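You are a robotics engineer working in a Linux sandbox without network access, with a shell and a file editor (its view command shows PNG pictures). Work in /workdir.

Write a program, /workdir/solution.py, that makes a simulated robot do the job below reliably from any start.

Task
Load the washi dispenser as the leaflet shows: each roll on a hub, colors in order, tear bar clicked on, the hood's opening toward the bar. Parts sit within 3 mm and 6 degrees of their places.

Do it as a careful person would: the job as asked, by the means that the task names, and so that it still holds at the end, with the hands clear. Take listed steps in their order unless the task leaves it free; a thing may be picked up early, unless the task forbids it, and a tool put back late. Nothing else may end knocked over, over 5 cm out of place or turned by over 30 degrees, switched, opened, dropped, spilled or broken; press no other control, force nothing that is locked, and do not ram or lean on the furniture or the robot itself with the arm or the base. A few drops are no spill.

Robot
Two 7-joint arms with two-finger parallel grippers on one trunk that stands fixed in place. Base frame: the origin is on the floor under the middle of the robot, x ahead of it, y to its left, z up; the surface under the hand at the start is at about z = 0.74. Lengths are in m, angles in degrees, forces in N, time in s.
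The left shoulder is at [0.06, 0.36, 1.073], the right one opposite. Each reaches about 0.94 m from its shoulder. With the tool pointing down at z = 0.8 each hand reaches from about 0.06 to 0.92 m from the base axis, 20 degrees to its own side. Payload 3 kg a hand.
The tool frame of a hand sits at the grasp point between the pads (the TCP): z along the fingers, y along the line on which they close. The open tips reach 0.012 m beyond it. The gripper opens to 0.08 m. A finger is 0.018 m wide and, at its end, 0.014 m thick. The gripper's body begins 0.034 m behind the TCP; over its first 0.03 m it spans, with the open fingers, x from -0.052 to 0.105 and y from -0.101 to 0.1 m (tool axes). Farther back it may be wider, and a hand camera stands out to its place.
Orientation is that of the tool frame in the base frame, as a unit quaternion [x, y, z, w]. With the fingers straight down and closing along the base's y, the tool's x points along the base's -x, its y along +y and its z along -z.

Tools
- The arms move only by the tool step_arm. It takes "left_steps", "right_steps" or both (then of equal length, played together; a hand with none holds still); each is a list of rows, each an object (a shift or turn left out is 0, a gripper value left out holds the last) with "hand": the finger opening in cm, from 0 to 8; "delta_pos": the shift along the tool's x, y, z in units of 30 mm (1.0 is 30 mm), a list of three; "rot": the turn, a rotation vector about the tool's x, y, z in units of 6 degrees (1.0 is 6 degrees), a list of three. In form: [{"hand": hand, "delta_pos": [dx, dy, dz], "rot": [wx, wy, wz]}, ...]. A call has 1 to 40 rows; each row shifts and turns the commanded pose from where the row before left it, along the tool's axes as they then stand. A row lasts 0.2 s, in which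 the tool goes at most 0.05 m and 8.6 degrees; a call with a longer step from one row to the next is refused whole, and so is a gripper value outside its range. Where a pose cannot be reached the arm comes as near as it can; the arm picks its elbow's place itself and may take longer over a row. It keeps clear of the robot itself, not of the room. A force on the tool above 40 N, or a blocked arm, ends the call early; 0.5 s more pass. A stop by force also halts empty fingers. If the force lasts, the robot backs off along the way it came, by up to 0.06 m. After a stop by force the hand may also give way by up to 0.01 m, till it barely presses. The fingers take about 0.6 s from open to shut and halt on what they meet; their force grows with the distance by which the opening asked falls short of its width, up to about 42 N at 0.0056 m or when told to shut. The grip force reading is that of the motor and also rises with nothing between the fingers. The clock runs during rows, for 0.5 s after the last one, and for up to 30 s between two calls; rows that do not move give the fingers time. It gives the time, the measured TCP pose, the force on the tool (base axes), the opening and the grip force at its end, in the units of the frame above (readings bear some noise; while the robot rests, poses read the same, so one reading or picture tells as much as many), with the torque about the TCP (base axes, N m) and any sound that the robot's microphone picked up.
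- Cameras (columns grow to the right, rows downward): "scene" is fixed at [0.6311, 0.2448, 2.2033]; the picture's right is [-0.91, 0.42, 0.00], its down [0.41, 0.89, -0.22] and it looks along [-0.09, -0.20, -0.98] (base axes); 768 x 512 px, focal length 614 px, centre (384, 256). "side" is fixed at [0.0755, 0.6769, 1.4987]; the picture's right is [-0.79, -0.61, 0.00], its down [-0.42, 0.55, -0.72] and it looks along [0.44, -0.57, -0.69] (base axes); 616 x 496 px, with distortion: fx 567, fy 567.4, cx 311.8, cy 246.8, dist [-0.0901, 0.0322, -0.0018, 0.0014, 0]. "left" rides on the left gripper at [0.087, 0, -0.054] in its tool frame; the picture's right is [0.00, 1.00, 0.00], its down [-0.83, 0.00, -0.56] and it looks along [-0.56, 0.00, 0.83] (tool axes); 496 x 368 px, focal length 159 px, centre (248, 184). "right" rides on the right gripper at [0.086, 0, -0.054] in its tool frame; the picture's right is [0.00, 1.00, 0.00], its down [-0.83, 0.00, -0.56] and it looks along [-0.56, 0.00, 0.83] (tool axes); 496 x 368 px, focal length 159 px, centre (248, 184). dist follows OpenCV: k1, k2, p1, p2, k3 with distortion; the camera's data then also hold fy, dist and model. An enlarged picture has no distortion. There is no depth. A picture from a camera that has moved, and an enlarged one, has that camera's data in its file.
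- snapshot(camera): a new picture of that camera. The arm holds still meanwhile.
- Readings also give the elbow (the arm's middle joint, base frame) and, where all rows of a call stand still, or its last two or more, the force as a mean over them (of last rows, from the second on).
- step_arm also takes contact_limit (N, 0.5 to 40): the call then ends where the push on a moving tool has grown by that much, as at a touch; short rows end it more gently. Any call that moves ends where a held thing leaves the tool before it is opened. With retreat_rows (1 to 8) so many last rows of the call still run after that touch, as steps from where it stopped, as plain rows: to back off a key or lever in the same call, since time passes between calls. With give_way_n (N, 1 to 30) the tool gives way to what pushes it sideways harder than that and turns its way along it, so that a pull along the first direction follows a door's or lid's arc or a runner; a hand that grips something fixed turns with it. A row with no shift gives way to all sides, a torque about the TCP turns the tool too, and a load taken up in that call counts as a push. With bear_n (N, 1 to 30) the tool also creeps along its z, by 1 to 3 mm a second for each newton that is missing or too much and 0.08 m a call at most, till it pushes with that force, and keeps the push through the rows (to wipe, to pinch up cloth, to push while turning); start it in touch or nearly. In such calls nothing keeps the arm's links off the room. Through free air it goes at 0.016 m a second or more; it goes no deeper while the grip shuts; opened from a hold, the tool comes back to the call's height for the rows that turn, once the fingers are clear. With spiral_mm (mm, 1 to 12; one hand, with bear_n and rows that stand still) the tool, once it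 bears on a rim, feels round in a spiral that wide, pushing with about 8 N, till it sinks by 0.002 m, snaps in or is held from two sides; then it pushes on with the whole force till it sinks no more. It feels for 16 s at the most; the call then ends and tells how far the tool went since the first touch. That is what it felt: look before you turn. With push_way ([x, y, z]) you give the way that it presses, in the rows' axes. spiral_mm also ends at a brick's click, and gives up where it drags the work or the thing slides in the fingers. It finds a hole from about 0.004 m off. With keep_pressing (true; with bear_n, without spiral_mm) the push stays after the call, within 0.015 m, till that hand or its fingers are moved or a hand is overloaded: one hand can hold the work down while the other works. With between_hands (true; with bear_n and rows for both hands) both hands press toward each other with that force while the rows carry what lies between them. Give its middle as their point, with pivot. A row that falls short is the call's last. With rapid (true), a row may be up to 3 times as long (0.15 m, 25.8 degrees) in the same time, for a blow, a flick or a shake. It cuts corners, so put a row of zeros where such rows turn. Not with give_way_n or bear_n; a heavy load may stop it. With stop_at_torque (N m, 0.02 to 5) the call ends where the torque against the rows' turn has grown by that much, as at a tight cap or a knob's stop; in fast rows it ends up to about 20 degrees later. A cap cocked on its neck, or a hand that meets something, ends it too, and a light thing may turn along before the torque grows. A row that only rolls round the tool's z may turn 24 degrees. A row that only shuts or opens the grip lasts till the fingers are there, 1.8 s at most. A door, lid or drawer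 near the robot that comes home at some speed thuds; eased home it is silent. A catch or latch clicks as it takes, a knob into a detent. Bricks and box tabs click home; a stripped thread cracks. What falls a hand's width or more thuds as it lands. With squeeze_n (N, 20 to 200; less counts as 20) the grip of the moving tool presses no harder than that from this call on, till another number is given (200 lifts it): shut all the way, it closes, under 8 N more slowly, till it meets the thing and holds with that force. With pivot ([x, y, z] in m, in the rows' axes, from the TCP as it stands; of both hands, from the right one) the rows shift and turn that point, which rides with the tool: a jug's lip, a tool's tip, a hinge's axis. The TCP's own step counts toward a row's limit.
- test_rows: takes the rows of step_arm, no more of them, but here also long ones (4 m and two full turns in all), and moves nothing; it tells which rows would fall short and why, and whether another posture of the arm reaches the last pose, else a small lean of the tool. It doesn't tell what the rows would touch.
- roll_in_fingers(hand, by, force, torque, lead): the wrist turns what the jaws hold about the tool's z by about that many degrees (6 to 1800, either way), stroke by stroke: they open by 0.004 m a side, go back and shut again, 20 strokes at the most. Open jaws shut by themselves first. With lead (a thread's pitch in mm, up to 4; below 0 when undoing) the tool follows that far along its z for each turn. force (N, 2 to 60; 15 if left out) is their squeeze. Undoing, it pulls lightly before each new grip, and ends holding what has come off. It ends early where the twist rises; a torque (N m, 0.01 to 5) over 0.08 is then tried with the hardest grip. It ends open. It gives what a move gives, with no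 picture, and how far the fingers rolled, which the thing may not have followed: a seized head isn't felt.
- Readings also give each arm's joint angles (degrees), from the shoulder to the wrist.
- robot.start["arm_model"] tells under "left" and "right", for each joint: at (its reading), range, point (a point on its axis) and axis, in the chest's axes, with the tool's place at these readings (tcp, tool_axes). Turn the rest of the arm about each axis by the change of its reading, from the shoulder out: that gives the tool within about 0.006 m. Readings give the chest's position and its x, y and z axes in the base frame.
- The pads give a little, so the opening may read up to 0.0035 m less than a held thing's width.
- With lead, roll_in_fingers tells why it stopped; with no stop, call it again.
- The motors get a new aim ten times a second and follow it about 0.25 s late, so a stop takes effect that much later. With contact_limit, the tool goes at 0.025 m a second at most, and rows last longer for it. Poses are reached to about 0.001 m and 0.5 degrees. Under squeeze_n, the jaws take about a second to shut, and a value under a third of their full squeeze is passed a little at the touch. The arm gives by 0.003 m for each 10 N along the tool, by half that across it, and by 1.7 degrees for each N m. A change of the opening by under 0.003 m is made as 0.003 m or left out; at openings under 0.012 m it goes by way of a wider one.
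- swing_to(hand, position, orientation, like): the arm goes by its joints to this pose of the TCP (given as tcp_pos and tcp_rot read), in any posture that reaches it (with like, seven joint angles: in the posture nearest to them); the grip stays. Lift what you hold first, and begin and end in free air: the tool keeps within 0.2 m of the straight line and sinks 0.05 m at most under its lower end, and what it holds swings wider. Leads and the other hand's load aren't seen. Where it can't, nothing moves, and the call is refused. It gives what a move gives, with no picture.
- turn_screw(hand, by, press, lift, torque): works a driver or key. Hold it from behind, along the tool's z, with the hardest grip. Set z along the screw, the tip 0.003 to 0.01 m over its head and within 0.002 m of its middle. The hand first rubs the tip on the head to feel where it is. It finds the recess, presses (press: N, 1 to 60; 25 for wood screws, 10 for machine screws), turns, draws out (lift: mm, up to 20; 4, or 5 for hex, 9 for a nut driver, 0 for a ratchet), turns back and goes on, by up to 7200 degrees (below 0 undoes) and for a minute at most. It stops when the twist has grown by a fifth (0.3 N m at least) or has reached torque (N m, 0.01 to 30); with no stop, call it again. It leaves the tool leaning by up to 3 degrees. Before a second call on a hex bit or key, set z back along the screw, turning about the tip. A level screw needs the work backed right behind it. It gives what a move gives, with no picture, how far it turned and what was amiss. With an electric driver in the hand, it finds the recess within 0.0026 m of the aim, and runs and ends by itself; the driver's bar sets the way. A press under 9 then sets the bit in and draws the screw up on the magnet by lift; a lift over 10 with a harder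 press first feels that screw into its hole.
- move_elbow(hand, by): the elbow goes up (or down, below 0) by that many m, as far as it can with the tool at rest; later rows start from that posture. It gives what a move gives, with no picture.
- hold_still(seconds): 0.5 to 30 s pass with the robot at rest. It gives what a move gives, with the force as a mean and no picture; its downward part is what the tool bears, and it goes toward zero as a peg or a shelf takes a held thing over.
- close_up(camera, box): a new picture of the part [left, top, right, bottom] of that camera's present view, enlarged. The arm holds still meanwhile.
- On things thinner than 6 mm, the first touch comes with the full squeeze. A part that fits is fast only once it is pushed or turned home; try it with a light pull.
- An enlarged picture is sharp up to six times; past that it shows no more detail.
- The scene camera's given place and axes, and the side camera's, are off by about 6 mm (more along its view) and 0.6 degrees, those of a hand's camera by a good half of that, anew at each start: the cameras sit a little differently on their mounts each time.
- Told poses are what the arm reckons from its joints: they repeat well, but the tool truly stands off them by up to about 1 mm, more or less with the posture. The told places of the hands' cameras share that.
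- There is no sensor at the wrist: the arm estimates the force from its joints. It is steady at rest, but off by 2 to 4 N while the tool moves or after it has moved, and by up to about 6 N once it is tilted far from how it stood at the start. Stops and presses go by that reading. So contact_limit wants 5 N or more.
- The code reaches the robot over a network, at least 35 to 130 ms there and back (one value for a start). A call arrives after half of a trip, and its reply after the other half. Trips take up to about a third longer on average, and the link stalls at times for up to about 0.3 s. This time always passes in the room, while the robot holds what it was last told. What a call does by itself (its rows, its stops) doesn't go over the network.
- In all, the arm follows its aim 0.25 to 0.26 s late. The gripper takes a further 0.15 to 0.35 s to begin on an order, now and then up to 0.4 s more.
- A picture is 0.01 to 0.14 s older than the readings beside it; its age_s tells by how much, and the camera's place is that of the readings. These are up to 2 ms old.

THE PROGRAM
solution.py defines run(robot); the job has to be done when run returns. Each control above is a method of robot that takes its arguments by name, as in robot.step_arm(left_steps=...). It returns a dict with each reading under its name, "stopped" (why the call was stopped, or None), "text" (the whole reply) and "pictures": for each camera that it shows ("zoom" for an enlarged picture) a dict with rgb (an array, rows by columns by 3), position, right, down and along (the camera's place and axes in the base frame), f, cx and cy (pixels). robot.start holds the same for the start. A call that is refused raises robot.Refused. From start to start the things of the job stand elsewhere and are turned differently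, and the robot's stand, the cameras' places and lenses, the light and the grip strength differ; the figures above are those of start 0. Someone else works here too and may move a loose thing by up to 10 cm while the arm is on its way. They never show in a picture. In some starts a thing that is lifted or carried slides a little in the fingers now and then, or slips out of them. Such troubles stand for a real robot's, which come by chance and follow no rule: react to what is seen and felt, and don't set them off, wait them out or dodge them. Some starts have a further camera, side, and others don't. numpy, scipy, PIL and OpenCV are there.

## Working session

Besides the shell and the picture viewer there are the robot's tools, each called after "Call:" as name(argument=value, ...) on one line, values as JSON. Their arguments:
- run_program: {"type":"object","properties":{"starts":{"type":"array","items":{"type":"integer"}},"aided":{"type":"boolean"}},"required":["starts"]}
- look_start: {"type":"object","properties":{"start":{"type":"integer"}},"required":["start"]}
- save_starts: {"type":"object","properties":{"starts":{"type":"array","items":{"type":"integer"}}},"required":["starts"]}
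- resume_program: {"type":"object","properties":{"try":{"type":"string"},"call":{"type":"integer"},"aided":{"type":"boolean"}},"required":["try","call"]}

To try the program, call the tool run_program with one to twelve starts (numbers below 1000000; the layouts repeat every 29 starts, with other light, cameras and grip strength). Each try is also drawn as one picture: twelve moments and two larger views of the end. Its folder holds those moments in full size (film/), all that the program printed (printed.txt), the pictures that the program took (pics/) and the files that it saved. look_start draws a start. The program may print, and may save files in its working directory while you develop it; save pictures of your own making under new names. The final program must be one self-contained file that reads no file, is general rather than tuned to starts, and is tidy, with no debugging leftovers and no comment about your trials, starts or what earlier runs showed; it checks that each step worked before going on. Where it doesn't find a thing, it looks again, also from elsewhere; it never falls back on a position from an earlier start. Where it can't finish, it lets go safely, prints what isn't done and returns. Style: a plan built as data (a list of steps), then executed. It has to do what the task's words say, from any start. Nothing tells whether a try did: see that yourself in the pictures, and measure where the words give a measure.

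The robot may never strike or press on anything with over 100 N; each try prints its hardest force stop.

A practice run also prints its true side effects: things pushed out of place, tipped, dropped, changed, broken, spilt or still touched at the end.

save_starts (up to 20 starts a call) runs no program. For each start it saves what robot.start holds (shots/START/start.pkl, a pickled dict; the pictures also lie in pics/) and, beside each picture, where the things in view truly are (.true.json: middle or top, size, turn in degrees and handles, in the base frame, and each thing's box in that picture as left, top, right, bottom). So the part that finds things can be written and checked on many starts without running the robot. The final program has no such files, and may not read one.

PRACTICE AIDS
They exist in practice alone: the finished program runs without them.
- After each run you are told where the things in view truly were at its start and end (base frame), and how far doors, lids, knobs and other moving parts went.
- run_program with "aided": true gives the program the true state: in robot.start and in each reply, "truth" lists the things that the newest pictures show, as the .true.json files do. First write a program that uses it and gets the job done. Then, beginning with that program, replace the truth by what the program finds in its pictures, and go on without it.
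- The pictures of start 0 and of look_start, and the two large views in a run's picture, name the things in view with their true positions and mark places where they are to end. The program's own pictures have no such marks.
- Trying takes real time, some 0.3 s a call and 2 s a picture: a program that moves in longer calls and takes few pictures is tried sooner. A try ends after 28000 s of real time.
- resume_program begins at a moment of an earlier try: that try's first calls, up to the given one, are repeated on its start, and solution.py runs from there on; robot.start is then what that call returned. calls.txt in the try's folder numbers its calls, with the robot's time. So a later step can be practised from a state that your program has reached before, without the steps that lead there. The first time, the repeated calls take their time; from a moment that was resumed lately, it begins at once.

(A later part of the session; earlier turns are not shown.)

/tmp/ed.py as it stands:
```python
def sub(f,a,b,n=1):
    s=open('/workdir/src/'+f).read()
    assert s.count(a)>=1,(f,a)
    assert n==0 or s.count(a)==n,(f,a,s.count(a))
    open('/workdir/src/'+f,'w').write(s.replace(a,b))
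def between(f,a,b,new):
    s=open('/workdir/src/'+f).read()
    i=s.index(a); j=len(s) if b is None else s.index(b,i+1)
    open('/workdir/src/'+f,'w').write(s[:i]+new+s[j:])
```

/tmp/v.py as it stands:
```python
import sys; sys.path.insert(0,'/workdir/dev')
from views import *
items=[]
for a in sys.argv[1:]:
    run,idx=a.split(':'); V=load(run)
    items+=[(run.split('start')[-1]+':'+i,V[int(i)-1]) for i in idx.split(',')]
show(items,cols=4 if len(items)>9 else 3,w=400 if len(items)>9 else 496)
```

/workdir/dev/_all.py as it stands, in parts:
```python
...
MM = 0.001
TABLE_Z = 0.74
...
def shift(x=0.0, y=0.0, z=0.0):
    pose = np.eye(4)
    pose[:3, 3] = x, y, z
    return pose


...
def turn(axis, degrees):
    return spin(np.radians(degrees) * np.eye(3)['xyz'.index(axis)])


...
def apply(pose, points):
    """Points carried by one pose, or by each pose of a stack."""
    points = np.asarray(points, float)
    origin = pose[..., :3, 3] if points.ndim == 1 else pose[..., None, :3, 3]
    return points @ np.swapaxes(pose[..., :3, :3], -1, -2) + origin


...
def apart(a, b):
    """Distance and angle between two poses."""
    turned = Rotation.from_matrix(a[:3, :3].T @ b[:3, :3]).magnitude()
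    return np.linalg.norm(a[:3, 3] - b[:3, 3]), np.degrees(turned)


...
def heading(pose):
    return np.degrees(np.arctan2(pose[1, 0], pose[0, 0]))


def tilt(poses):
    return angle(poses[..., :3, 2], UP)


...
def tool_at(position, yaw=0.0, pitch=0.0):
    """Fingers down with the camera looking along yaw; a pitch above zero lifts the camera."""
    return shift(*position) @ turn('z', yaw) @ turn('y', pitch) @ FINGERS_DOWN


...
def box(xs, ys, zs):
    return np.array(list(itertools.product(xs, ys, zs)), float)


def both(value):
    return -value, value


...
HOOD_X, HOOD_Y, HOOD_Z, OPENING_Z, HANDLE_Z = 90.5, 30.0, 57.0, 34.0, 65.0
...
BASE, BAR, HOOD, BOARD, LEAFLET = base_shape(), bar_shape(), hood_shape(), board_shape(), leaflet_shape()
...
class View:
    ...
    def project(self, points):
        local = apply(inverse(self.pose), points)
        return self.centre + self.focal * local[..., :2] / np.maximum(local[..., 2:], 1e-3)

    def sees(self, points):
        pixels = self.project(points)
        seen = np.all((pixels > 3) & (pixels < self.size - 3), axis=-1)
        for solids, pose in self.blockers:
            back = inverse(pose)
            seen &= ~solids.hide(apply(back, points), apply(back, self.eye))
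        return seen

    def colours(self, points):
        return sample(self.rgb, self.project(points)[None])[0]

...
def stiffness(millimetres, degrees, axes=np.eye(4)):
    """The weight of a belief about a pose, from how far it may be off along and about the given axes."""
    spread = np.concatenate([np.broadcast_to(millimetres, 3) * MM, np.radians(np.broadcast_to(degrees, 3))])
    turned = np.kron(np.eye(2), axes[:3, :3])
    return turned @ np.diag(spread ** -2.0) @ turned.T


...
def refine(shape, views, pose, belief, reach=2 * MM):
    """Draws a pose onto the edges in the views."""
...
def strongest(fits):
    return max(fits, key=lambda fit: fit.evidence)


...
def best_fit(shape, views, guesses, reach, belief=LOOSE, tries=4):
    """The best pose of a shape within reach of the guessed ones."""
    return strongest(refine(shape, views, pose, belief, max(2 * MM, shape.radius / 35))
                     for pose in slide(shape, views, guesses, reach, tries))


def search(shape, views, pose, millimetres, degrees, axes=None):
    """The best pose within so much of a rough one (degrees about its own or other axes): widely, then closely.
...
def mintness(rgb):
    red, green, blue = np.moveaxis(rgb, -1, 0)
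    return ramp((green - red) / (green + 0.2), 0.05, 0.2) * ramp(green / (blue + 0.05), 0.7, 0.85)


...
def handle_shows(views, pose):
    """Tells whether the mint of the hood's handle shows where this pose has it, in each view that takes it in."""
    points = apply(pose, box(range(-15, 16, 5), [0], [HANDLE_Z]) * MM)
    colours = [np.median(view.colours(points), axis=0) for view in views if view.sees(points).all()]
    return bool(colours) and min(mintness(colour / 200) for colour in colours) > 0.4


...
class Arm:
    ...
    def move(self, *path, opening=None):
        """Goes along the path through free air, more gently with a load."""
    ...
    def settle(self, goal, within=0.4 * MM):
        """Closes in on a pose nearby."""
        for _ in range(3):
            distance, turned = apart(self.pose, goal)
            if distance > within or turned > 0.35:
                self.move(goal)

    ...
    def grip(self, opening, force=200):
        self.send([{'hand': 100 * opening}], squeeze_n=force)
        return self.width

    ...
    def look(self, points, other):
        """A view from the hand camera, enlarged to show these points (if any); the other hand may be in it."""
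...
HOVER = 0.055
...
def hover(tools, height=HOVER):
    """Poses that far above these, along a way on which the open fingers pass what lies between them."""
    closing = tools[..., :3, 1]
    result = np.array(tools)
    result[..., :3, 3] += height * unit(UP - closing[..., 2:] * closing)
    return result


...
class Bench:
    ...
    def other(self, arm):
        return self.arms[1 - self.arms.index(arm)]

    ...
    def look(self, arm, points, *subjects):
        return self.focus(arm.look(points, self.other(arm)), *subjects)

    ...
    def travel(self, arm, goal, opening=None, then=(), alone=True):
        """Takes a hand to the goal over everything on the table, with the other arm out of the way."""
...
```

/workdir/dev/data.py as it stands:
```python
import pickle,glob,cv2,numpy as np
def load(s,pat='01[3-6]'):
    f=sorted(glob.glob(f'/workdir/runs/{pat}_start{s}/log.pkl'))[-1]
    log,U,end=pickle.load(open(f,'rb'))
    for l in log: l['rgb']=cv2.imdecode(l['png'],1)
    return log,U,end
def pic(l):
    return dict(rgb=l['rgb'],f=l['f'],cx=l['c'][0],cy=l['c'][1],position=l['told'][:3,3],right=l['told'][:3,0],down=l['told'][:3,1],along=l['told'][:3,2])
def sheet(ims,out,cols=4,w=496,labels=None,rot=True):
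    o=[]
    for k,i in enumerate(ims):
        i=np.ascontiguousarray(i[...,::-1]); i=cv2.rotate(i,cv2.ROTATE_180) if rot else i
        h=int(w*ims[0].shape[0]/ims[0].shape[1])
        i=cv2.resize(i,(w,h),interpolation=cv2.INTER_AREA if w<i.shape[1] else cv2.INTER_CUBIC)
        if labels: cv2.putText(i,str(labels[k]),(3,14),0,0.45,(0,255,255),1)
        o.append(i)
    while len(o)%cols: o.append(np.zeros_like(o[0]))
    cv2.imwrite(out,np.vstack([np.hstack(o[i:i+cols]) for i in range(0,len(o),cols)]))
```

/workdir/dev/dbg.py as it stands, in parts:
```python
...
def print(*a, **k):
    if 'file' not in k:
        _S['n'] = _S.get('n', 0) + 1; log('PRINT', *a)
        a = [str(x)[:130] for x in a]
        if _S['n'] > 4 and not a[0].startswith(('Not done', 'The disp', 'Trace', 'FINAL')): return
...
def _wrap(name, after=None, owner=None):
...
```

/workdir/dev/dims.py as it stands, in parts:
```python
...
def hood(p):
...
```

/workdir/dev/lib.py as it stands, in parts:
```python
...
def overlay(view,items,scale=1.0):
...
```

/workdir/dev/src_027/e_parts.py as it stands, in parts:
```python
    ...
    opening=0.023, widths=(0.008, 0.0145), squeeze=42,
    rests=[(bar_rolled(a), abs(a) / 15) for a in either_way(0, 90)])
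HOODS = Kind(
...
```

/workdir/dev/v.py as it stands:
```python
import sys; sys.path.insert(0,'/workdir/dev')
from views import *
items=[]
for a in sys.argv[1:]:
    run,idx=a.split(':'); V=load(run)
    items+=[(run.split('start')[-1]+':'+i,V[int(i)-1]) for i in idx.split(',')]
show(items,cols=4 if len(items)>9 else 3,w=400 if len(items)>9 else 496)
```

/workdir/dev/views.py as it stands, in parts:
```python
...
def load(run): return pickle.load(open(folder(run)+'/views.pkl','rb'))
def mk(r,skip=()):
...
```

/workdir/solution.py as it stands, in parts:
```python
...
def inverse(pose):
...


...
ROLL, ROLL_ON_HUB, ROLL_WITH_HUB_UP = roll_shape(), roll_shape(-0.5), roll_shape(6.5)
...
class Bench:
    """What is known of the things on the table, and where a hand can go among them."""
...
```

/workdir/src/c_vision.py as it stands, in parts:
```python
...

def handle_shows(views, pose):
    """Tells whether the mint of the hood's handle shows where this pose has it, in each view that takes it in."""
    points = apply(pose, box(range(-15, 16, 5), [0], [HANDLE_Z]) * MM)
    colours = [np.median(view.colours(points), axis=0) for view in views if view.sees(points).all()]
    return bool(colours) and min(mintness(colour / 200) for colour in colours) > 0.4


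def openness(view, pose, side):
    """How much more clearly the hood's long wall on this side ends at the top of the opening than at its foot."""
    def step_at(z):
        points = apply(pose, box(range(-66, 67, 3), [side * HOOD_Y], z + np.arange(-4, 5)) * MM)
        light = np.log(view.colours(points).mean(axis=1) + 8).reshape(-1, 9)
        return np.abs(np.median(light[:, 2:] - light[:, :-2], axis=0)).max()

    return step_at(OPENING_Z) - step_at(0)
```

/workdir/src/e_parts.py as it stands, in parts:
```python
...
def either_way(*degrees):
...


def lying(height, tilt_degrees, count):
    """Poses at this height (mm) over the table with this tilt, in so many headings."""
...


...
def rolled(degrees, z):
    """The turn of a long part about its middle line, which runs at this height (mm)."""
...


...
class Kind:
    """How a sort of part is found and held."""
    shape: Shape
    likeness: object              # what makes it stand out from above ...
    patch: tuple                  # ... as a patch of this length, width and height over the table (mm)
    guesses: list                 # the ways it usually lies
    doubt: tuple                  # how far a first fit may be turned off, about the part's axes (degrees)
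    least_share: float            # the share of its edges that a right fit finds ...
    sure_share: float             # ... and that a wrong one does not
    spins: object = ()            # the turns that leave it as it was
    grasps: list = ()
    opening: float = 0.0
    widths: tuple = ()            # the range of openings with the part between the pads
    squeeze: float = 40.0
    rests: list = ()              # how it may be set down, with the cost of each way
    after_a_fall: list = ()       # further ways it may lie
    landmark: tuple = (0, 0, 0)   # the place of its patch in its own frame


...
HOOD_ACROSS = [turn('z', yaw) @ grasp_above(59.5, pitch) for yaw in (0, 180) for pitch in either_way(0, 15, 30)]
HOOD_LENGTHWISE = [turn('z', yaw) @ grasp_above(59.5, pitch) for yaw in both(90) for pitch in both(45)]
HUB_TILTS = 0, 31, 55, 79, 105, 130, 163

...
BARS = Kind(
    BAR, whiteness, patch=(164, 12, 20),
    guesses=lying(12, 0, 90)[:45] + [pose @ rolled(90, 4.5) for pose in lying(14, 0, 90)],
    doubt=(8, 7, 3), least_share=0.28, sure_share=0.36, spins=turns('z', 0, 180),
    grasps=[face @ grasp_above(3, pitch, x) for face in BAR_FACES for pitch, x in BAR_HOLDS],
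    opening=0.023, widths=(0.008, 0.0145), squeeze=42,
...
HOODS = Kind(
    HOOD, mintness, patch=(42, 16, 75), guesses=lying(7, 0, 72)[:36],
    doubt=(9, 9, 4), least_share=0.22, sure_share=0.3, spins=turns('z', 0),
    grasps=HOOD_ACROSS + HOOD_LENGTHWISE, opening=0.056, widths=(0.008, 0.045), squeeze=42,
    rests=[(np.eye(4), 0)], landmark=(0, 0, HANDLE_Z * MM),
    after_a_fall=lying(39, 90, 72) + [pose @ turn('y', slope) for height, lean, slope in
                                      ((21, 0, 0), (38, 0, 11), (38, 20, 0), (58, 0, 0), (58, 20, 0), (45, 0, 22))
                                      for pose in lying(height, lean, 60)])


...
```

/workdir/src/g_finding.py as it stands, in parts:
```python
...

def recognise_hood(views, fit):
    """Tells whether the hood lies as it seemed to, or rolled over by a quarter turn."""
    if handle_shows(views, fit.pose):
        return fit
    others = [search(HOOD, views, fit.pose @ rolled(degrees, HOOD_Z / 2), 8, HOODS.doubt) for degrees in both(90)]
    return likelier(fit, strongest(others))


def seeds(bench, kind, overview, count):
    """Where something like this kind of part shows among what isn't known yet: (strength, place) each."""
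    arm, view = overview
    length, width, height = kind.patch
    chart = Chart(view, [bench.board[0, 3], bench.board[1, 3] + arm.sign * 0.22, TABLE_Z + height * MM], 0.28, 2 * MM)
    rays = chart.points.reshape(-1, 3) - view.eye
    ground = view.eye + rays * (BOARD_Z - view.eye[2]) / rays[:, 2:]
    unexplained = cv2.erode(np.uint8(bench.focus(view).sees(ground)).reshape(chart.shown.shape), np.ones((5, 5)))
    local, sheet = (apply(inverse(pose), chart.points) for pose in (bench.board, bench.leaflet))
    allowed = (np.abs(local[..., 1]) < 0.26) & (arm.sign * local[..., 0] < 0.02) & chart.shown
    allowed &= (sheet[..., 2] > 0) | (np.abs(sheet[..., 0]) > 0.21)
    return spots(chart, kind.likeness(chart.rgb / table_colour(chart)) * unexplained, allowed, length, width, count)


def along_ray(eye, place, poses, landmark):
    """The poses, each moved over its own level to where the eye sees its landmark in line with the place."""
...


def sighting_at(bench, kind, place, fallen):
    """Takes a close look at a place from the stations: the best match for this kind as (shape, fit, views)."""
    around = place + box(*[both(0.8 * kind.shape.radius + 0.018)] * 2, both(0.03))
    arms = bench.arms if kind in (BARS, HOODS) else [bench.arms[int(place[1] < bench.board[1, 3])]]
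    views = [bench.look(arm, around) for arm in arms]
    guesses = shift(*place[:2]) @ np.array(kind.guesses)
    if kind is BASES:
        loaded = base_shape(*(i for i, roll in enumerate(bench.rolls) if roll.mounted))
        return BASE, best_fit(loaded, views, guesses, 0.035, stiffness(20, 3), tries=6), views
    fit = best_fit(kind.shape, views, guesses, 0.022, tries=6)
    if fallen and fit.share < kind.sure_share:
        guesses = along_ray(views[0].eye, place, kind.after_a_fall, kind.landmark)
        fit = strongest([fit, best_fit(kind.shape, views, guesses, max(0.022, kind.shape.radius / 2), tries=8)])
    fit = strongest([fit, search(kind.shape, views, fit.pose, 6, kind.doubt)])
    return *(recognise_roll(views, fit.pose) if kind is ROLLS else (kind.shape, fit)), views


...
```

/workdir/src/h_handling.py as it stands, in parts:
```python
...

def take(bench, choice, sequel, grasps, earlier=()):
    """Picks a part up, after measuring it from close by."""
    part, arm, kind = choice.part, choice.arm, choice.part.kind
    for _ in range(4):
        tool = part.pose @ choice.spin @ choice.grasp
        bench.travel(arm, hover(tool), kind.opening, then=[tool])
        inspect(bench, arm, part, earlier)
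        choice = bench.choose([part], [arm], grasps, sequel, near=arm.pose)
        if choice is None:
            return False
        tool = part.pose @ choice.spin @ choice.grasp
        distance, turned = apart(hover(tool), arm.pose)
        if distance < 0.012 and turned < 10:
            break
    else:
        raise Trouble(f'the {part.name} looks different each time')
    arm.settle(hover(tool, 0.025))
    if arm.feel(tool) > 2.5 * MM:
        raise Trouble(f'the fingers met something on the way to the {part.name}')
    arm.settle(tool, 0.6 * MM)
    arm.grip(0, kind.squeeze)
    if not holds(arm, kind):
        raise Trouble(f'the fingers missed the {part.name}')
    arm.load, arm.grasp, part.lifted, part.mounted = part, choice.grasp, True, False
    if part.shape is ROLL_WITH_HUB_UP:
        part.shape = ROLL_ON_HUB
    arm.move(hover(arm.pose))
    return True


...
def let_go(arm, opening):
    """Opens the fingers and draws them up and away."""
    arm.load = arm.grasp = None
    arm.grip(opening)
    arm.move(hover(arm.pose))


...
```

View /tmp/s.png

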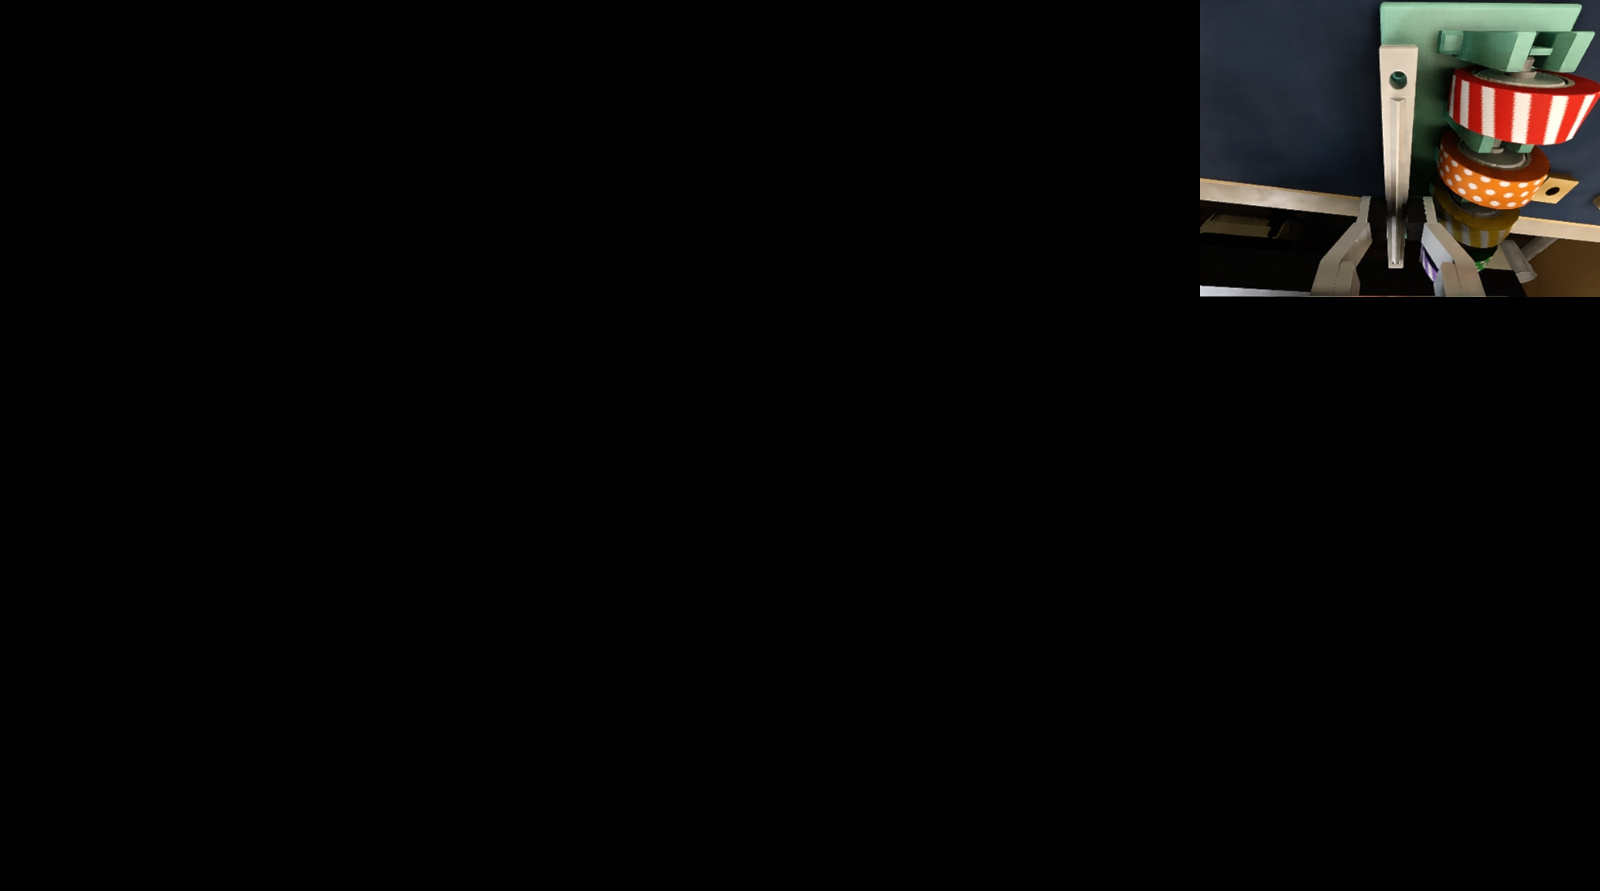

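```bash
cd /workdir; python - <<'EOF'
import cv2,glob,numpy as np,re
num=lambda f:int(re.search(r'/(\d+)_zoom',f)[1])
fs=sorted(glob.glob('runs/032_start124/pics/*_zoom.png'),key=num)
n=[num(f) for f in fs]; i=n.index(566); print(n[i:i+60])
sel=fs[i+2:i+18]
ims=[cv2.putText(cv2.resize(cv2.imread(f),(400,297)),f[-13:-9],(3,15),0,0.5,(0,255,255)) for f in sel]
cv2.imwrite('/tmp/s.png',np.vstack([np.hstack(ims[i:i+4]) for i in range(0,16,4)]))
EOF
```

```text
[566, 581, 584, 587, 590, 594, 612, 613, 614, 615, 616, 617, 618, 619, 620, 621, 622, 623, 624, 625, 627, 628, 629, 630, 631, 632, 633, 634, 635, 636, 637, 638, 639, 640, 641, 642, 643, 644, 645, 650, 651, 652, 653, 654, 655, 656, 658, 659, 660, 661, 662, 663, 664, 665, 666, 667, 668, 669, 670, 671]
```

View /tmp/s.png

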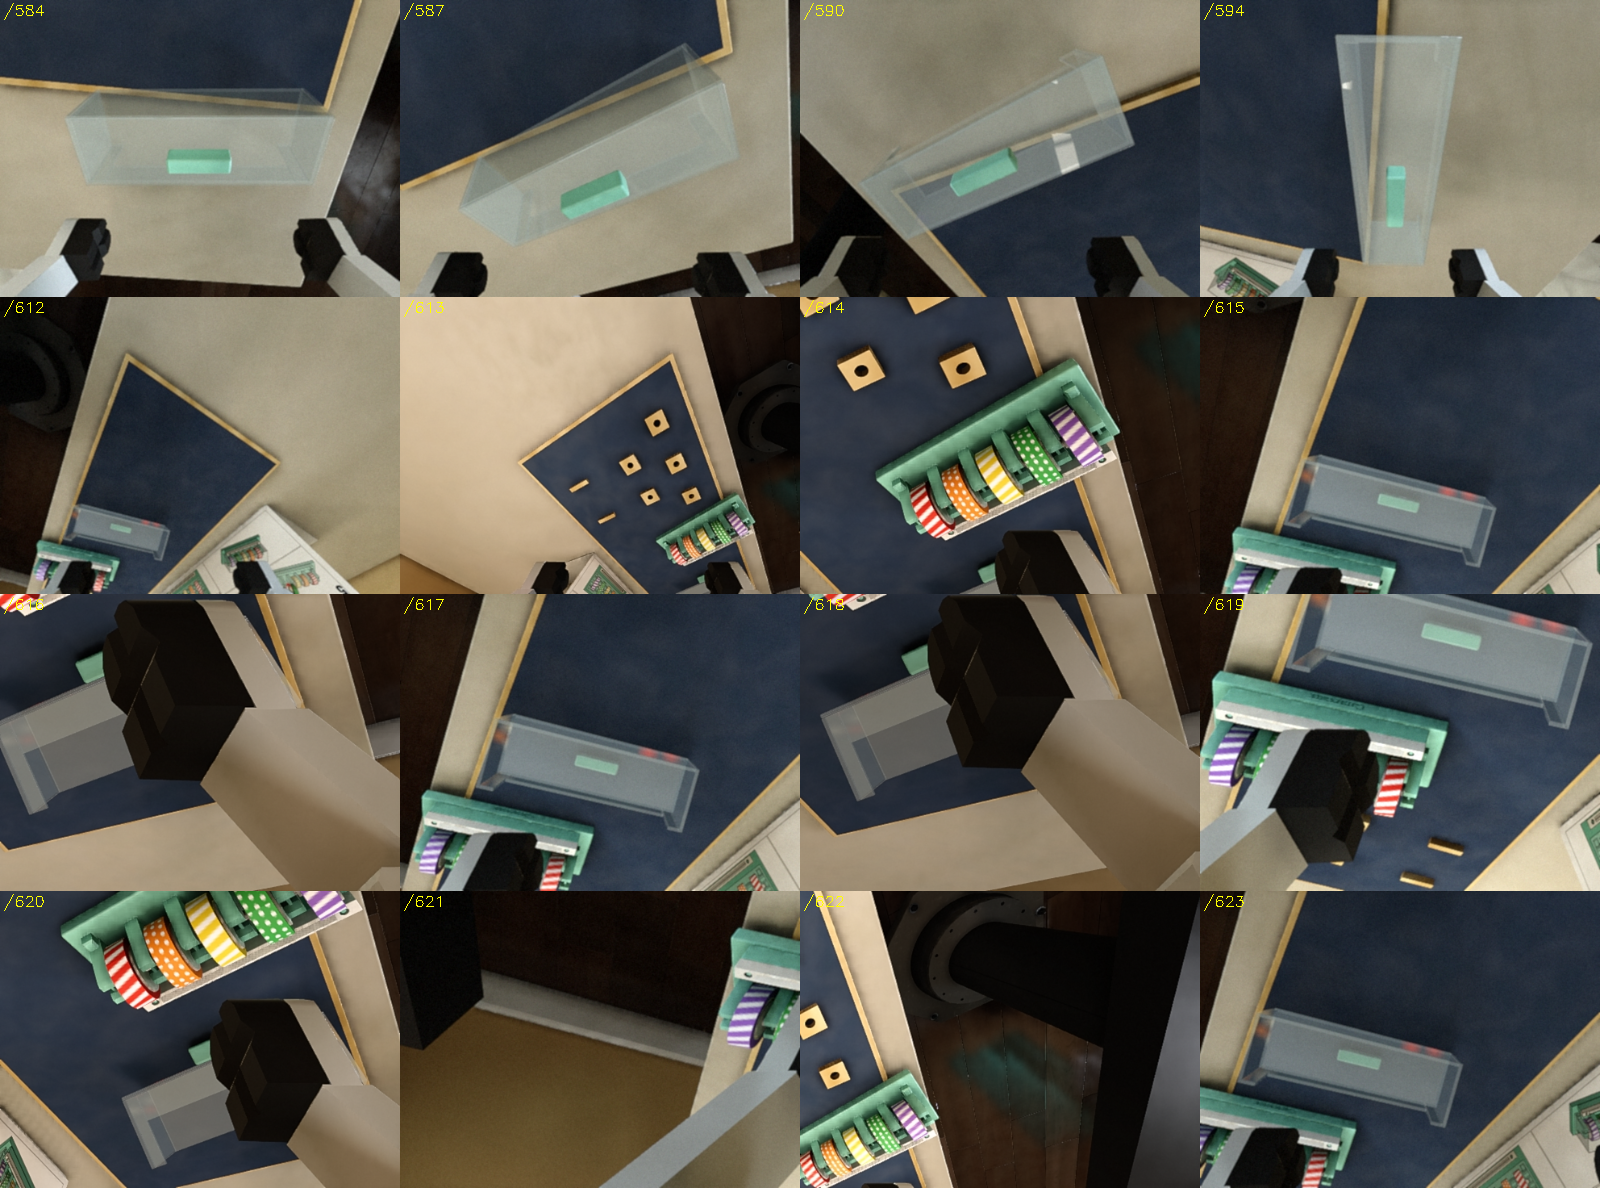

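```bash
cd /workdir; cp -r src dev/src_032; for s in runs/029_start*; do echo $s $(grep -c "Not done" $s/log.txt) $(grep DROPPED $s/log.txt | tail -1 | cut -c1-70) $(grep -E "hood HOOD" $s/log.txt | tail -1 | grep -o "T[0-9]* Y.*" | cut -c1-20); done; sed -n 535,562p runs/032_start124/calls.txt | tr '\n' ';'; cat dev/lib.py | head -30; cat dev/ed.py
```

```text
runs/029_start85 0 1107 c822 v189 DROPPED hood (0.623,0.045,0.871) T0 Y-91.0
runs/029_start86 0 923 c695 v149 DROPPED hood (0.679,0.052,0.896) T1 Y-90.0
runs/029_start87 1 1058 c781 v167 DROPPED hood (0.490,-0.027,0.894) T138 Y108.0
runs/029_start88 0 1033 c735 v171 DROPPED hood (0.484,0.129,0.877) T0 Y175.0
runs/029_start90 0 940 c720 v176 DROPPED hood (0.476,-0.070,0.877) T2 Y-175.0
runs/029_start92 1 816 c645 v131 DROPPED hood (0.534,0.142,0.894) T0 Y59.0
runs/029_start93 1 825 c622 v134 DROPPED hood (0.703,0.047,0.877) T157 Y-111.0
runs/029_start94 1 684 c517 v109 DROPPED tear bar (0.609,0.070,0.813) T6 Y-21.0
535 696.9 s step_arm;536 697.0 s close_up;537 697.8 s test_rows;538 699.8 s step_arm;539 699.9 s close_up;540 700.1 s test_rows;541 706.1 s step_arm;542 706.2 s close_up;543 706.4 s test_rows;544 711.2 s step_arm;545 711.3 s close_up;546 713.0 s step_arm;547 713.8 s step_arm;548 714.6 s step_arm;549 716.7 s step_arm;550 717.6 s step_arm;551 718.4 s step_arm;552 719.8 s step_arm;553 720.8 s step_arm;554 721.1 s test_rows;555 723.6 s step_arm;556 724.5 s step_arm;557 725.7 s step_arm;558 726.9 s step_arm;559 727.1 s test_rows;560 730.9 s step_arm;561 731.0 s test_rows;562 734.6 s step_arm;import sys,time; sys.path.insert(0,'/workdir/dev')
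import glob
_src=''.join(open(f).read() for f in sorted(glob.glob('/workdir/src/[a-z]_*.py')))
open('/workdir/dev/_all.py','w').write(_src)
from _all import *
import data
np.set_printoptions(precision=4,suppress=True,linewidth=200)
def mkview(l,corr=np.eye(4)):
    return View(data.pic(l),corr,[(finger_solids(int(round(l['opening']*1000))),l['tool']),(PALM,l['tool'])])
def overlay(view,items,scale=1.0):
    im=cv2.resize(np.uint8(view.rgb),None,fx=scale,fy=scale,interpolation=cv2.INTER_CUBIC)
    for shape,pose in items:
        idx=shape.outline(apply(inverse(pose),view.eye)); idx=idx[view.sees(apply(pose,shape.points[idx]))]
        for u in view.project(apply(pose,shape.points[idx])):
            cv2.circle(im,(int((u[0]*scale-.5)*16),int((u[1]*scale-.5)*16)),12,(255,0,255),-1,cv2.LINE_AA,4)
    return im
STARTS=(2,3,4,7,9,12,15,17,19,21,22,23,24,27)
def sub(f,a,b,n=1):
    s=open('/workdir/src/'+f).read()
    assert s.count(a)>=1,(f,a)
    assert n==0 or s.count(a)==n,(f,a,s.count(a))
    open('/workdir/src/'+f,'w').write(s.replace(a,b))
def between(f,a,b,new):
    s=open('/workdir/src/'+f).read()
    i=s.index(a); j=len(s) if b is None else s.index(b,i+1)
    open('/workdir/src/'+f,'w').write(s[:i]+new+s[j:])
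```

```bash
cd /workdir; for s in 87 93; do grep -n -A3 DROPPED runs/029_start$s/log.txt | tail -4 | cut -c1-120; python - <<EOF
import sys; sys.path.insert(0,'dev')
from views import *
V=load('029_start$s')
T=[t for r in V[-40:] for t in r['truth'] if 'hood' in t['name'] or 'base' in t['name']]
print({t['name']:(t['centre'],t['tilt'],t['yaw']) for t in T}, len(V))
EOF
done; python dev/v.py 029_start87:168,169,171,172,173,174 029_start93:135,136,138,139,140,141
```

```text
475: 1058 c781 v167    DROPPED hood (0.490,-0.027,0.894)
476- 1058 c781 v167    ! travel practice drop HOOD:0.43
477- 1058 c781 v167   ! put_hood_on practice drop HOOD:0.43
478- 1058 c781 v167  PRINT put the hood on: practice drop
{'dispenser base': ([0.509, 0.014, 0.773], 0, 152.0), 'dispenser hood': ([0.716, 0.134, 0.781], 138, 108.0)} 802
356:  825 c622 v134    DROPPED hood (0.703,0.047,0.877)
357-  825 c622 v134    ! travel practice drop HOOD:0.41
358-  825 c622 v134   ! put_hood_on practice drop HOOD:0.41
359-  825 c622 v134  PRINT put the hood on: practice drop
{'dispenser base': ([0.615, 0.025, 0.773], 0, -79.0), 'dispenser hood': ([0.763, 0.106, 0.778], 157, -111.0)} 741
```

View /tmp/s.png

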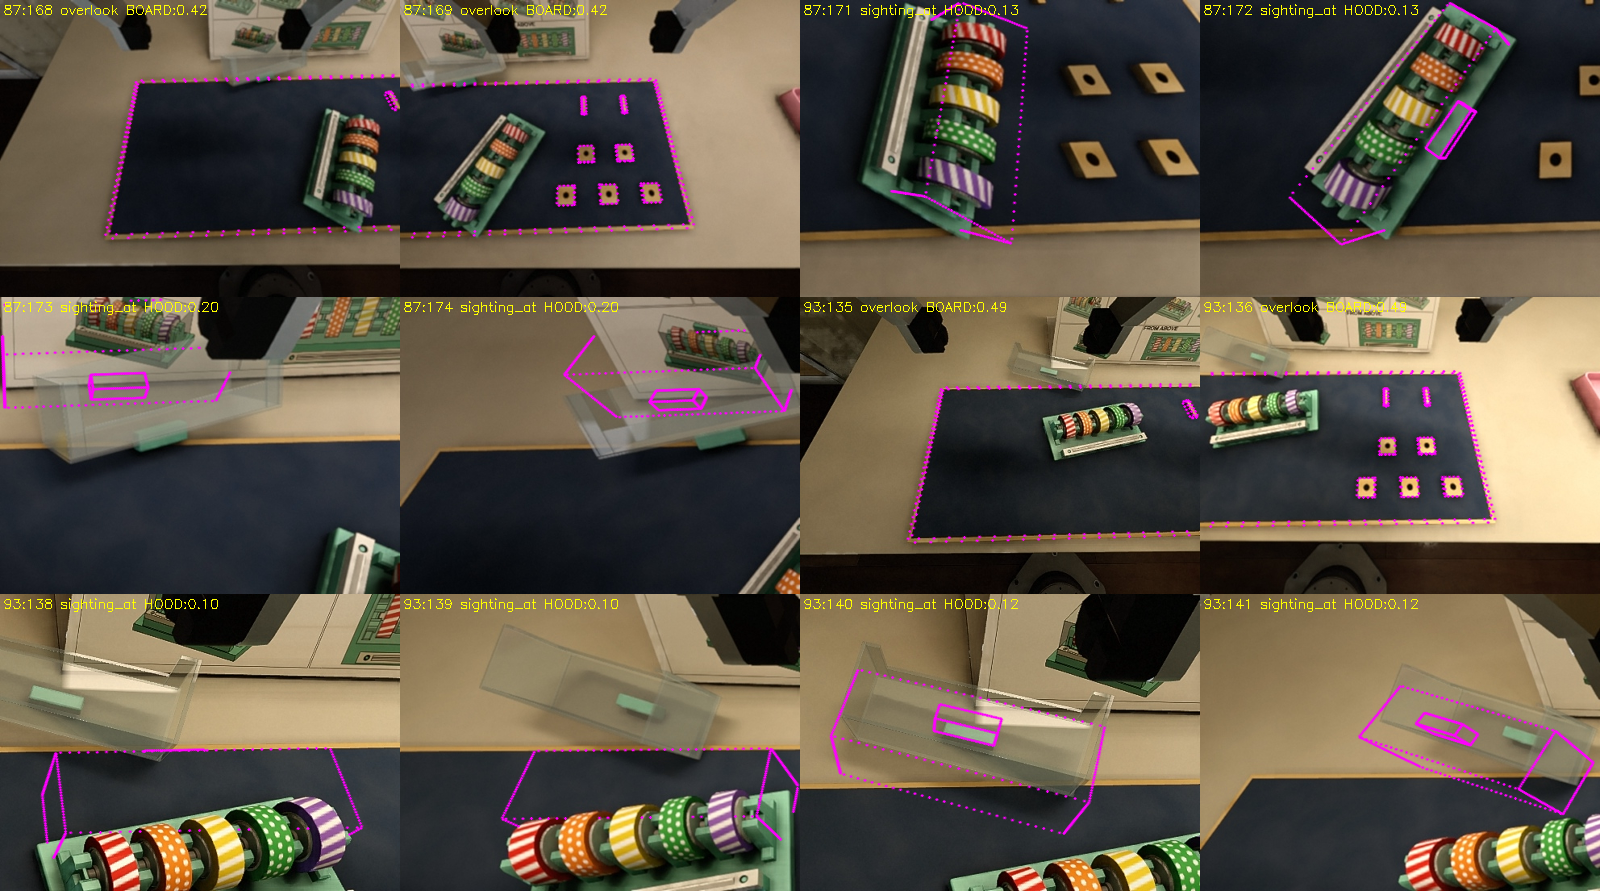

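```bash
cd /workdir; cat > /tmp/e3.py <<'EOF'
import sys; sys.path.insert(0,'/workdir/dev')
from ed import *
sub('e_parts.py', '''HUB_TILTS = 0''', '''HOOD_BY_AN_END_WALL = [shift(x * MM, 0, 6 * MM) @ turn('x', 180) @ tool_at([0, 0, 0], yaw, -45)
                       for x in both(HOOD_X - 1.3) for yaw in both(90)]
HUB_TILTS = 0''')
sub('e_parts.py', '''    grasps=HOOD_ACROSS + HOOD_LENGTHWISE, opening=0.056, widths=(0.008, 0.045), squeeze=42,
    rests=[(np.eye(4), 0)], landmark=(0, 0, HANDLE_Z * MM),
    after_a_fall=lying(39, 90, 72) + [pose @ turn('y', slope) for height, lean, slope in
                                      ((21, 0, 0), (38, 0, 11), (38, 20, 0), (58, 0, 0), (58, 20, 0), (45, 0, 22))
                                      for pose in lying(height, lean, 60)])
''', '''    grasps=HOOD_ACROSS + HOOD_LENGTHWISE + HOOD_BY_AN_END_WALL,
    opening=0.056, widths=(0.0005, 0.045), squeeze=42, lead_in=0.035,
    rests=[(turn('x', a), abs(a) / 30) for a in either_way(0, 90)], landmark=(0, 0, HANDLE_Z * MM),
    after_a_fall=[pose @ turn('y', slope) for height, lean, slope in HOOD_FALLS for pose in lying(height, lean, 60)])
''')
sub('e_parts.py', '''HUB_TILTS = 0''', '''# Height (mm), tilt and slope of a hood that has fallen onto the base, onto its side or onto its handle.
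HOOD_FALLS = [(21, 0, 0), (38, 0, 11), (38, 20, 0), (58, 0, 0), (58, 20, 0), (45, 0, 22), (39, 90, 0), (33, 90, 0),
              (67, 138, 0), (73, 147, 0), (65, 147, 0), (71, 157, 0), (80, 178, 0)]
HUB_TILTS = 0''')
sub('e_parts.py', '''    rests: list = ()  ''', '''    lead_in: float = 0.0          # how far the hand comes and goes along its own line instead of straight up
    rests: list = ()  ''')
between('g_finding.py', 'def recognise_hood', 'def seeds', '''def recognise_hood(views, fit):
    """Tells by its handle whether the hood lies as it seemed to, or rolled over."""
    if handle_shows(views, fit.pose):
        return fit
    others = [search(HOOD, views, fit.pose @ rolled(a, HOOD_Z / 2), 8, HOODS.doubt) for a in (90, 180, 270)]
    return strongest([other for other in others if handle_shows(views, other.pose)] or [fit])


''')
sub('g_finding.py', '''    arms = bench.arms if kind in (BARS, HOODS) else [bench.arms[int(place[1] < bench.board[1, 3])]]
    views = [bench.look(arm, around) for arm in arms]
''', '''    arms = sorted(bench.arms, key=lambda arm: arm.sign * (bench.board[1, 3] - place[1]))
    views = [bench.look(arm, around) for arm in (arms if kind in (BARS, HOODS) else arms[:1])]
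''')
sub('h_handling.py', '''def take(bench''', '''def standoff(tool, kind, distance=HOVER):
    """The pose so far along the way on which a hand comes to a part, and leaves it again."""
    return hover(tool @ shift(z=-kind.lead_in), max(distance - kind.lead_in, 0))


def take(bench''')
sub('h_handling.py', "bench.travel(arm, hover(tool), kind.opening, then=[tool])", "bench.travel(arm, standoff(tool, kind), kind.opening, then=[tool])")
sub('h_handling.py', "apart(hover(tool), arm.pose)", "apart(standoff(tool, kind), arm.pose)")
sub('h_handling.py', "arm.settle(hover(tool, 0.025))", "arm.settle(standoff(tool, kind, 0.025))")
sub('h_handling.py', '''    arm.load = arm.grasp = None
    arm.grip(opening)
    arm.move(hover(arm.pose))
''', '''    kind, arm.load, arm.grasp = arm.load.kind, None, None
    arm.grip(opening)
    arm.move(standoff(arm.pose, kind, 0), standoff(arm.pose, kind))
''')
EOF
python /tmp/e3.py; cat > /tmp/t1.py <<'EOF'
import sys; sys.path.insert(0,'/workdir/dev')
from views import *
for g in HOOD_BY_AN_END_WALL: print(g[:3,3]*1000, 'z',g[:3,2],'x',g[:3,0],'y',g[:3,1])
for run,lo in (('029_start87',170),('029_start93',137)):
    V=load(run); T=[t for r in V[-40:] for t in r['truth'] if 'hood' in t['name']][-1]
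    done=0; last=-9
    for i in range(lo,lo+110):
        a,b=V[i],V[i+1]
        if not(a['who'][-1]==b['who'][-1]=='sighting_at' and a['side']=='left' and b['side']=='right' and 'HOOD' in a['fits']): continue
        vs=[mk(a),mk(b)]
        # place = triangulated centre rays
        c=np.array(T['centre']); 
        if not all(np.linalg.norm(v.project(c)-v.size/2)<110 for v in vs): continue
        ds=[v.pose[:3,:3]@np.append((v.size/2-v.centre)/v.focal,1) for v in vs]
        place=vs[0].eye+ds[0]*(TABLE_Z+0.075-vs[0].eye[2])/ds[0][2]
        t=time.time()
        guesses=along_ray(vs[0].eye,place,HOODS.after_a_fall,HOODS.landmark)
        fit=best_fit(HOOD,vs,guesses,HOOD.radius/2,tries=8)
        fit=strongest([fit,search(HOOD,vs,fit.pose,6,HOODS.doubt)])
        print(run,i+1,f'share {fit.share:.2f} ev {fit.evidence:.0f} t{tilt(fit.pose):.0f} y{heading(fit.pose):.0f}',(apply(fit.pose,HOOD.middle)-c)*1000,handle_shows(vs,fit.pose),T['tilt'],T['yaw'],f'{time.time()-t:.1f}s')
EOF
python /tmp/t1.py
```

```text
[-89.2   0.    6. ] z [0.     0.7071 0.7071] x [-0.     -0.7071  0.7071] y [ 1. -0.  0.]
[-89.2   0.    6. ] z [ 0.     -0.7071  0.7071] x [-0.      0.7071  0.7071] y [-1. -0.  0.]
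[89.2  0.   6. ] z [0.     0.7071 0.7071] x [-0.     -0.7071  0.7071] y [ 1. -0.  0.]
[89.2  0.   6. ] z [ 0.     -0.7071  0.7071] x [-0.      0.7071  0.7071] y [-1. -0.  0.]
029_start87 177 share 0.36 ev 100 t137 y-72 [ 0.6532  0.1126 -0.9414] False 138 108.0 1.9s
029_start87 215 share 0.25 ev 80 t137 y-72 [ 1.5748 -0.772  -0.9601] False 138 108.0 2.0s
029_start87 219 share 0.24 ev 81 t138 y-72 [ 0.6406 -1.1479  0.3685] False 138 108.0 2.0s
029_start93 148 share 0.15 ev 6 t146 y87 [-16.5659 -33.2575 -10.0255] False 157 -111.0 1.9s
029_start93 166 share 0.11 ev -7 t141 y21 [-71.6605 -31.7245  -5.0912] False 157 -111.0 2.0s
029_start93 170 share 0.36 ev 104 t157 y69 [ 0.2077  0.4576 -0.9019] False 157 -111.0 2.0s
029_start93 174 share 0.14 ev 6 t138 y-130 [ 16.9349 -96.5274   1.5294] False 157 -111.0 2.0s
029_start93 225 share 0.18 ev 33 t33 y-179 [22.7087  7.1892 39.9184] False 157 -111.0 2.0s
029_start93 241 share 0.22 ev 41 t147 y93 [-20.4368  -8.9747  -4.6213] False 157 -111.0 2.0s
```

```bash
cd /workdir; cat > /tmp/t2.py <<'EOF'
import sys; sys.path.insert(0,'/workdir/dev')
from views import *
ims=[];lab=[]
for run,idx in (('029_start87',(177,215,219)),('029_start93',(170,148,241))):
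    V=load(run); T=[t for r in V[-40:] for t in r['truth'] if 'hood' in t['name']][-1]
    pose=None
    for i in idx:
        vs=[mk(V[i-1]),mk(V[i])]
        if pose is None:
            c=np.array(T['centre'])
            cands=[shift(*c)@turn('z',T['yaw']+f)@turn('x',T['tilt'])@shift(*-HOOD.middle) for f in (0,180)]
            pose=strongest(search(HOOD,vs,p,4,(4,4,4)) for p in cands).pose
        pts=apply(pose, box(range(-15, 16, 5), [0], [HANDLE_Z]) * MM)
        for v in vs:
            col=np.median(v.colours(pts),axis=0)
            print(run,i,v.sees(pts).all(),col,mintness(col/200),f'{refine(HOOD,[v],pose,stiffness(1,1)).share:.2f}')
            ims.append(overlay(v,[(HOOD,pose)],400/496)); lab.append(f'{run} {i}')
data.sheet(ims,'/tmp/s.png',4,400,lab)
EOF
python /tmp/t2.py
```

```text
029_start87 177 True [105.9688 116.8828 100.8828] 0.13045502 0.36
029_start87 177 True [ 64.75  102.375  80.375] 1.0 0.45
029_start87 215 True [118.8301 125.2988 109.2363] 0.0 0.26
029_start87 215 True [ 69.2188 105.5918  83.5918] 1.0 0.25
029_start87 219 True [130.625 138.375 121.375] 0.0 0.26
029_start87 219 True [ 78. 119.  94.] 1.0 0.26
029_start93 170 True [194.2129 204.375  169.8438] 0.0 0.37
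029_start93 170 True [120.2188 143.     111.2188] 0.49658436 0.42
029_start93 148 True [152.0107 177.6016 139.6016] 0.45069364 0.21
029_start93 148 True [129.25   165.9219 127.375 ] 0.8539089 0.30
029_start93 241 True [168.6514 199.5879 157.4639] 0.52749276 0.19
029_start93 241 True [129.2734 164.4453 130.4453] 0.81357086 0.29
```

View /tmp/s.png

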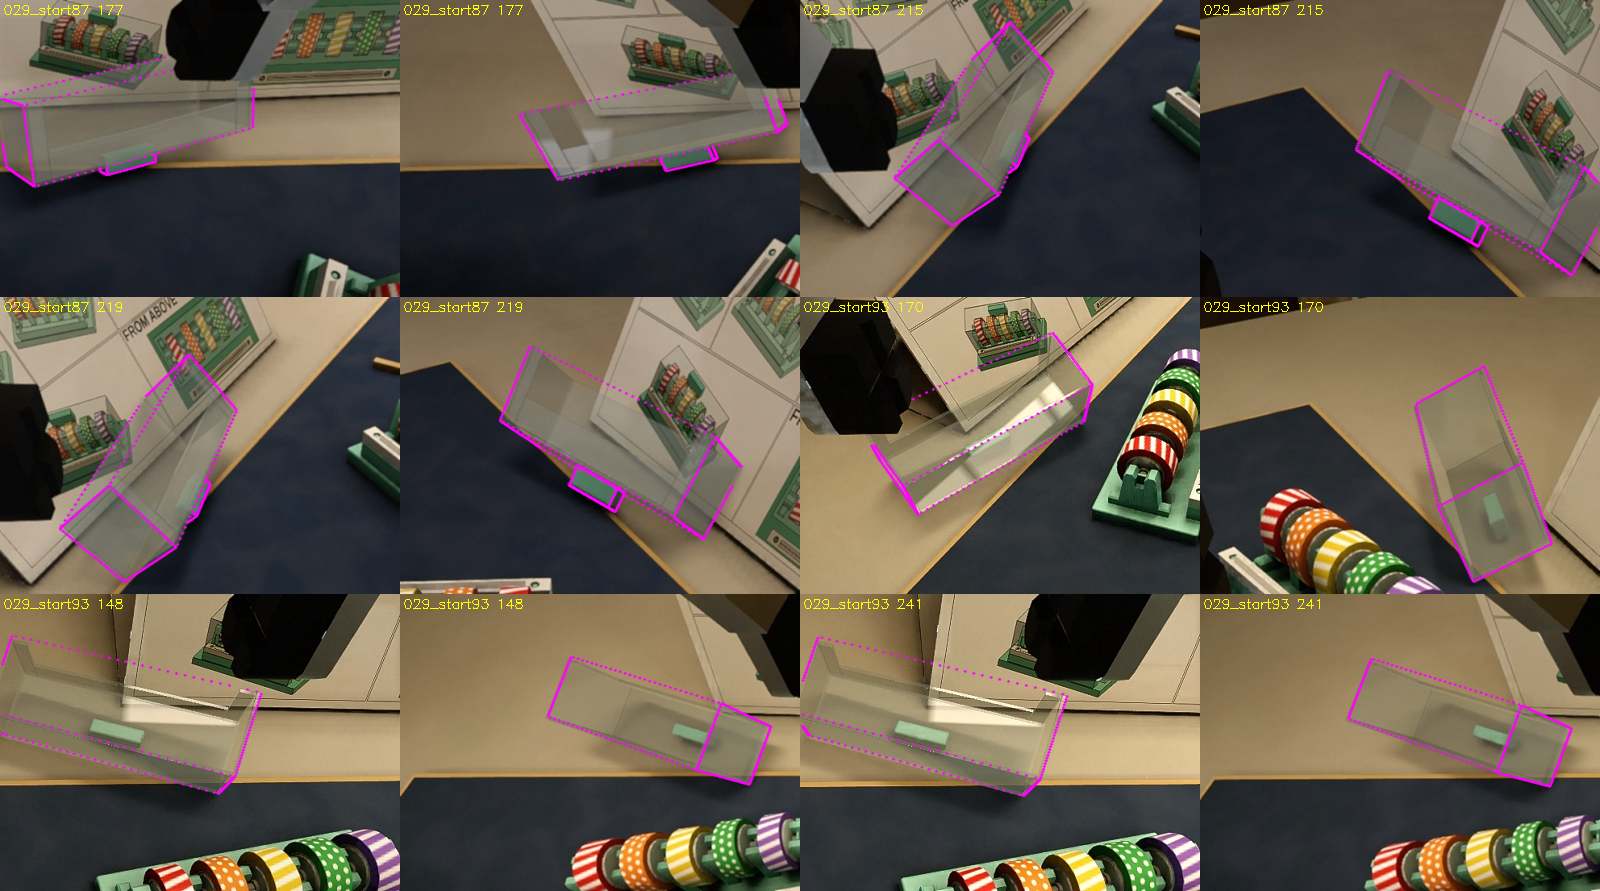

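```bash
cd /workdir; cat > /tmp/e4.py <<'EOF'
import sys; sys.path.insert(0,'/workdir/dev')
from ed import *
between('c_vision.py','def handle_shows','def openness','''def handle_shows(views, pose):
    """Tells whether the hood's mint handle shows where this pose has it. Through the roof it may look too pale."""
    points = apply(pose, box(range(-15, 16, 5), [0], [HANDLE_Z]) * MM)
    views = [view for view in views if view.sees(points).all()]
    mint = np.array([mintness(np.median(view.colours(points), axis=0) / 200) > 0.4 for view in views])
    veiled = np.array([apply(inverse(pose), view.eye)[2] < HOOD_Z * MM for view in views])
    return mint.any() and (mint | veiled).all()


''')
sub('e_parts.py',"abs(a) / 30) for a in either_way(0, 90)","abs(a) / 15) for a in either_way(0, 90)")
EOF
python /tmp/e4.py; cat > dev/late.py <<'EOF'
# practice only: resume with the rolls and the bar already mounted
_init = Bench.__init__
def _init2(self, robot):
    _init(self, robot)
    for r in self.rolls: r.mounted, r.shape = True, ROLL_ON_HUB
    self.bar.mounted = self.hood.lifted = True
Bench.__init__ = _init2
_wrap('grip', lambda r, a, *x: f'w {r * 1000:.2f}', Arm)
EOF
dev/build.sh; cat dev/late.py >> solution.py; sed -n 795,803p runs/029_start87/calls.txt | tr '\n' ';'; echo; grep -n -E "^[0-9]+ (105[5-9]|106[0-9])\." runs/029_start87/calls.txt | tr '\n' ';'; echo;  grep -E "^[0-9]+ (82[2-9]|83[0-9])\." runs/029_start93/calls.txt | tr '\n' ';'
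```

```text
2138 solution.py
795 1078.3 s close_up;796 1078.3 s close_up;797 1081.8 s close_up;798 1081.8 s close_up;799 1084.4 s close_up;800 1084.5 s close_up;801 1087.1 s close_up;802 1087.2 s close_up;803 1090.1 s close_up;
780:780 1056.4 s step_arm;781:781 1057.5 s step_arm;782:782 1058.7 s step_arm;783:783 1059.9 s step_arm;784:784 1059.9 s test_rows;785:785 1063.2 s step_arm;786:786 1063.3 s test_rows;787:787 1066.6 s step_arm;788:788 1066.7 s close_up;789:789 1066.7 s close_up;790:790 1067.7 s close_up;
620 822.0 s test_rows;621 824.1 s step_arm;622 825.3 s step_arm;623 826.3 s step_arm;624 827.5 s step_arm;625 827.7 s test_rows;626 831.7 s step_arm;627 832.0 s test_rows;628 835.0 s step_arm;629 835.1 s close_up;630 835.2 s close_up;631 836.1 s close_up;632 839.0 s close_up;633 839.1 s close_up;
```

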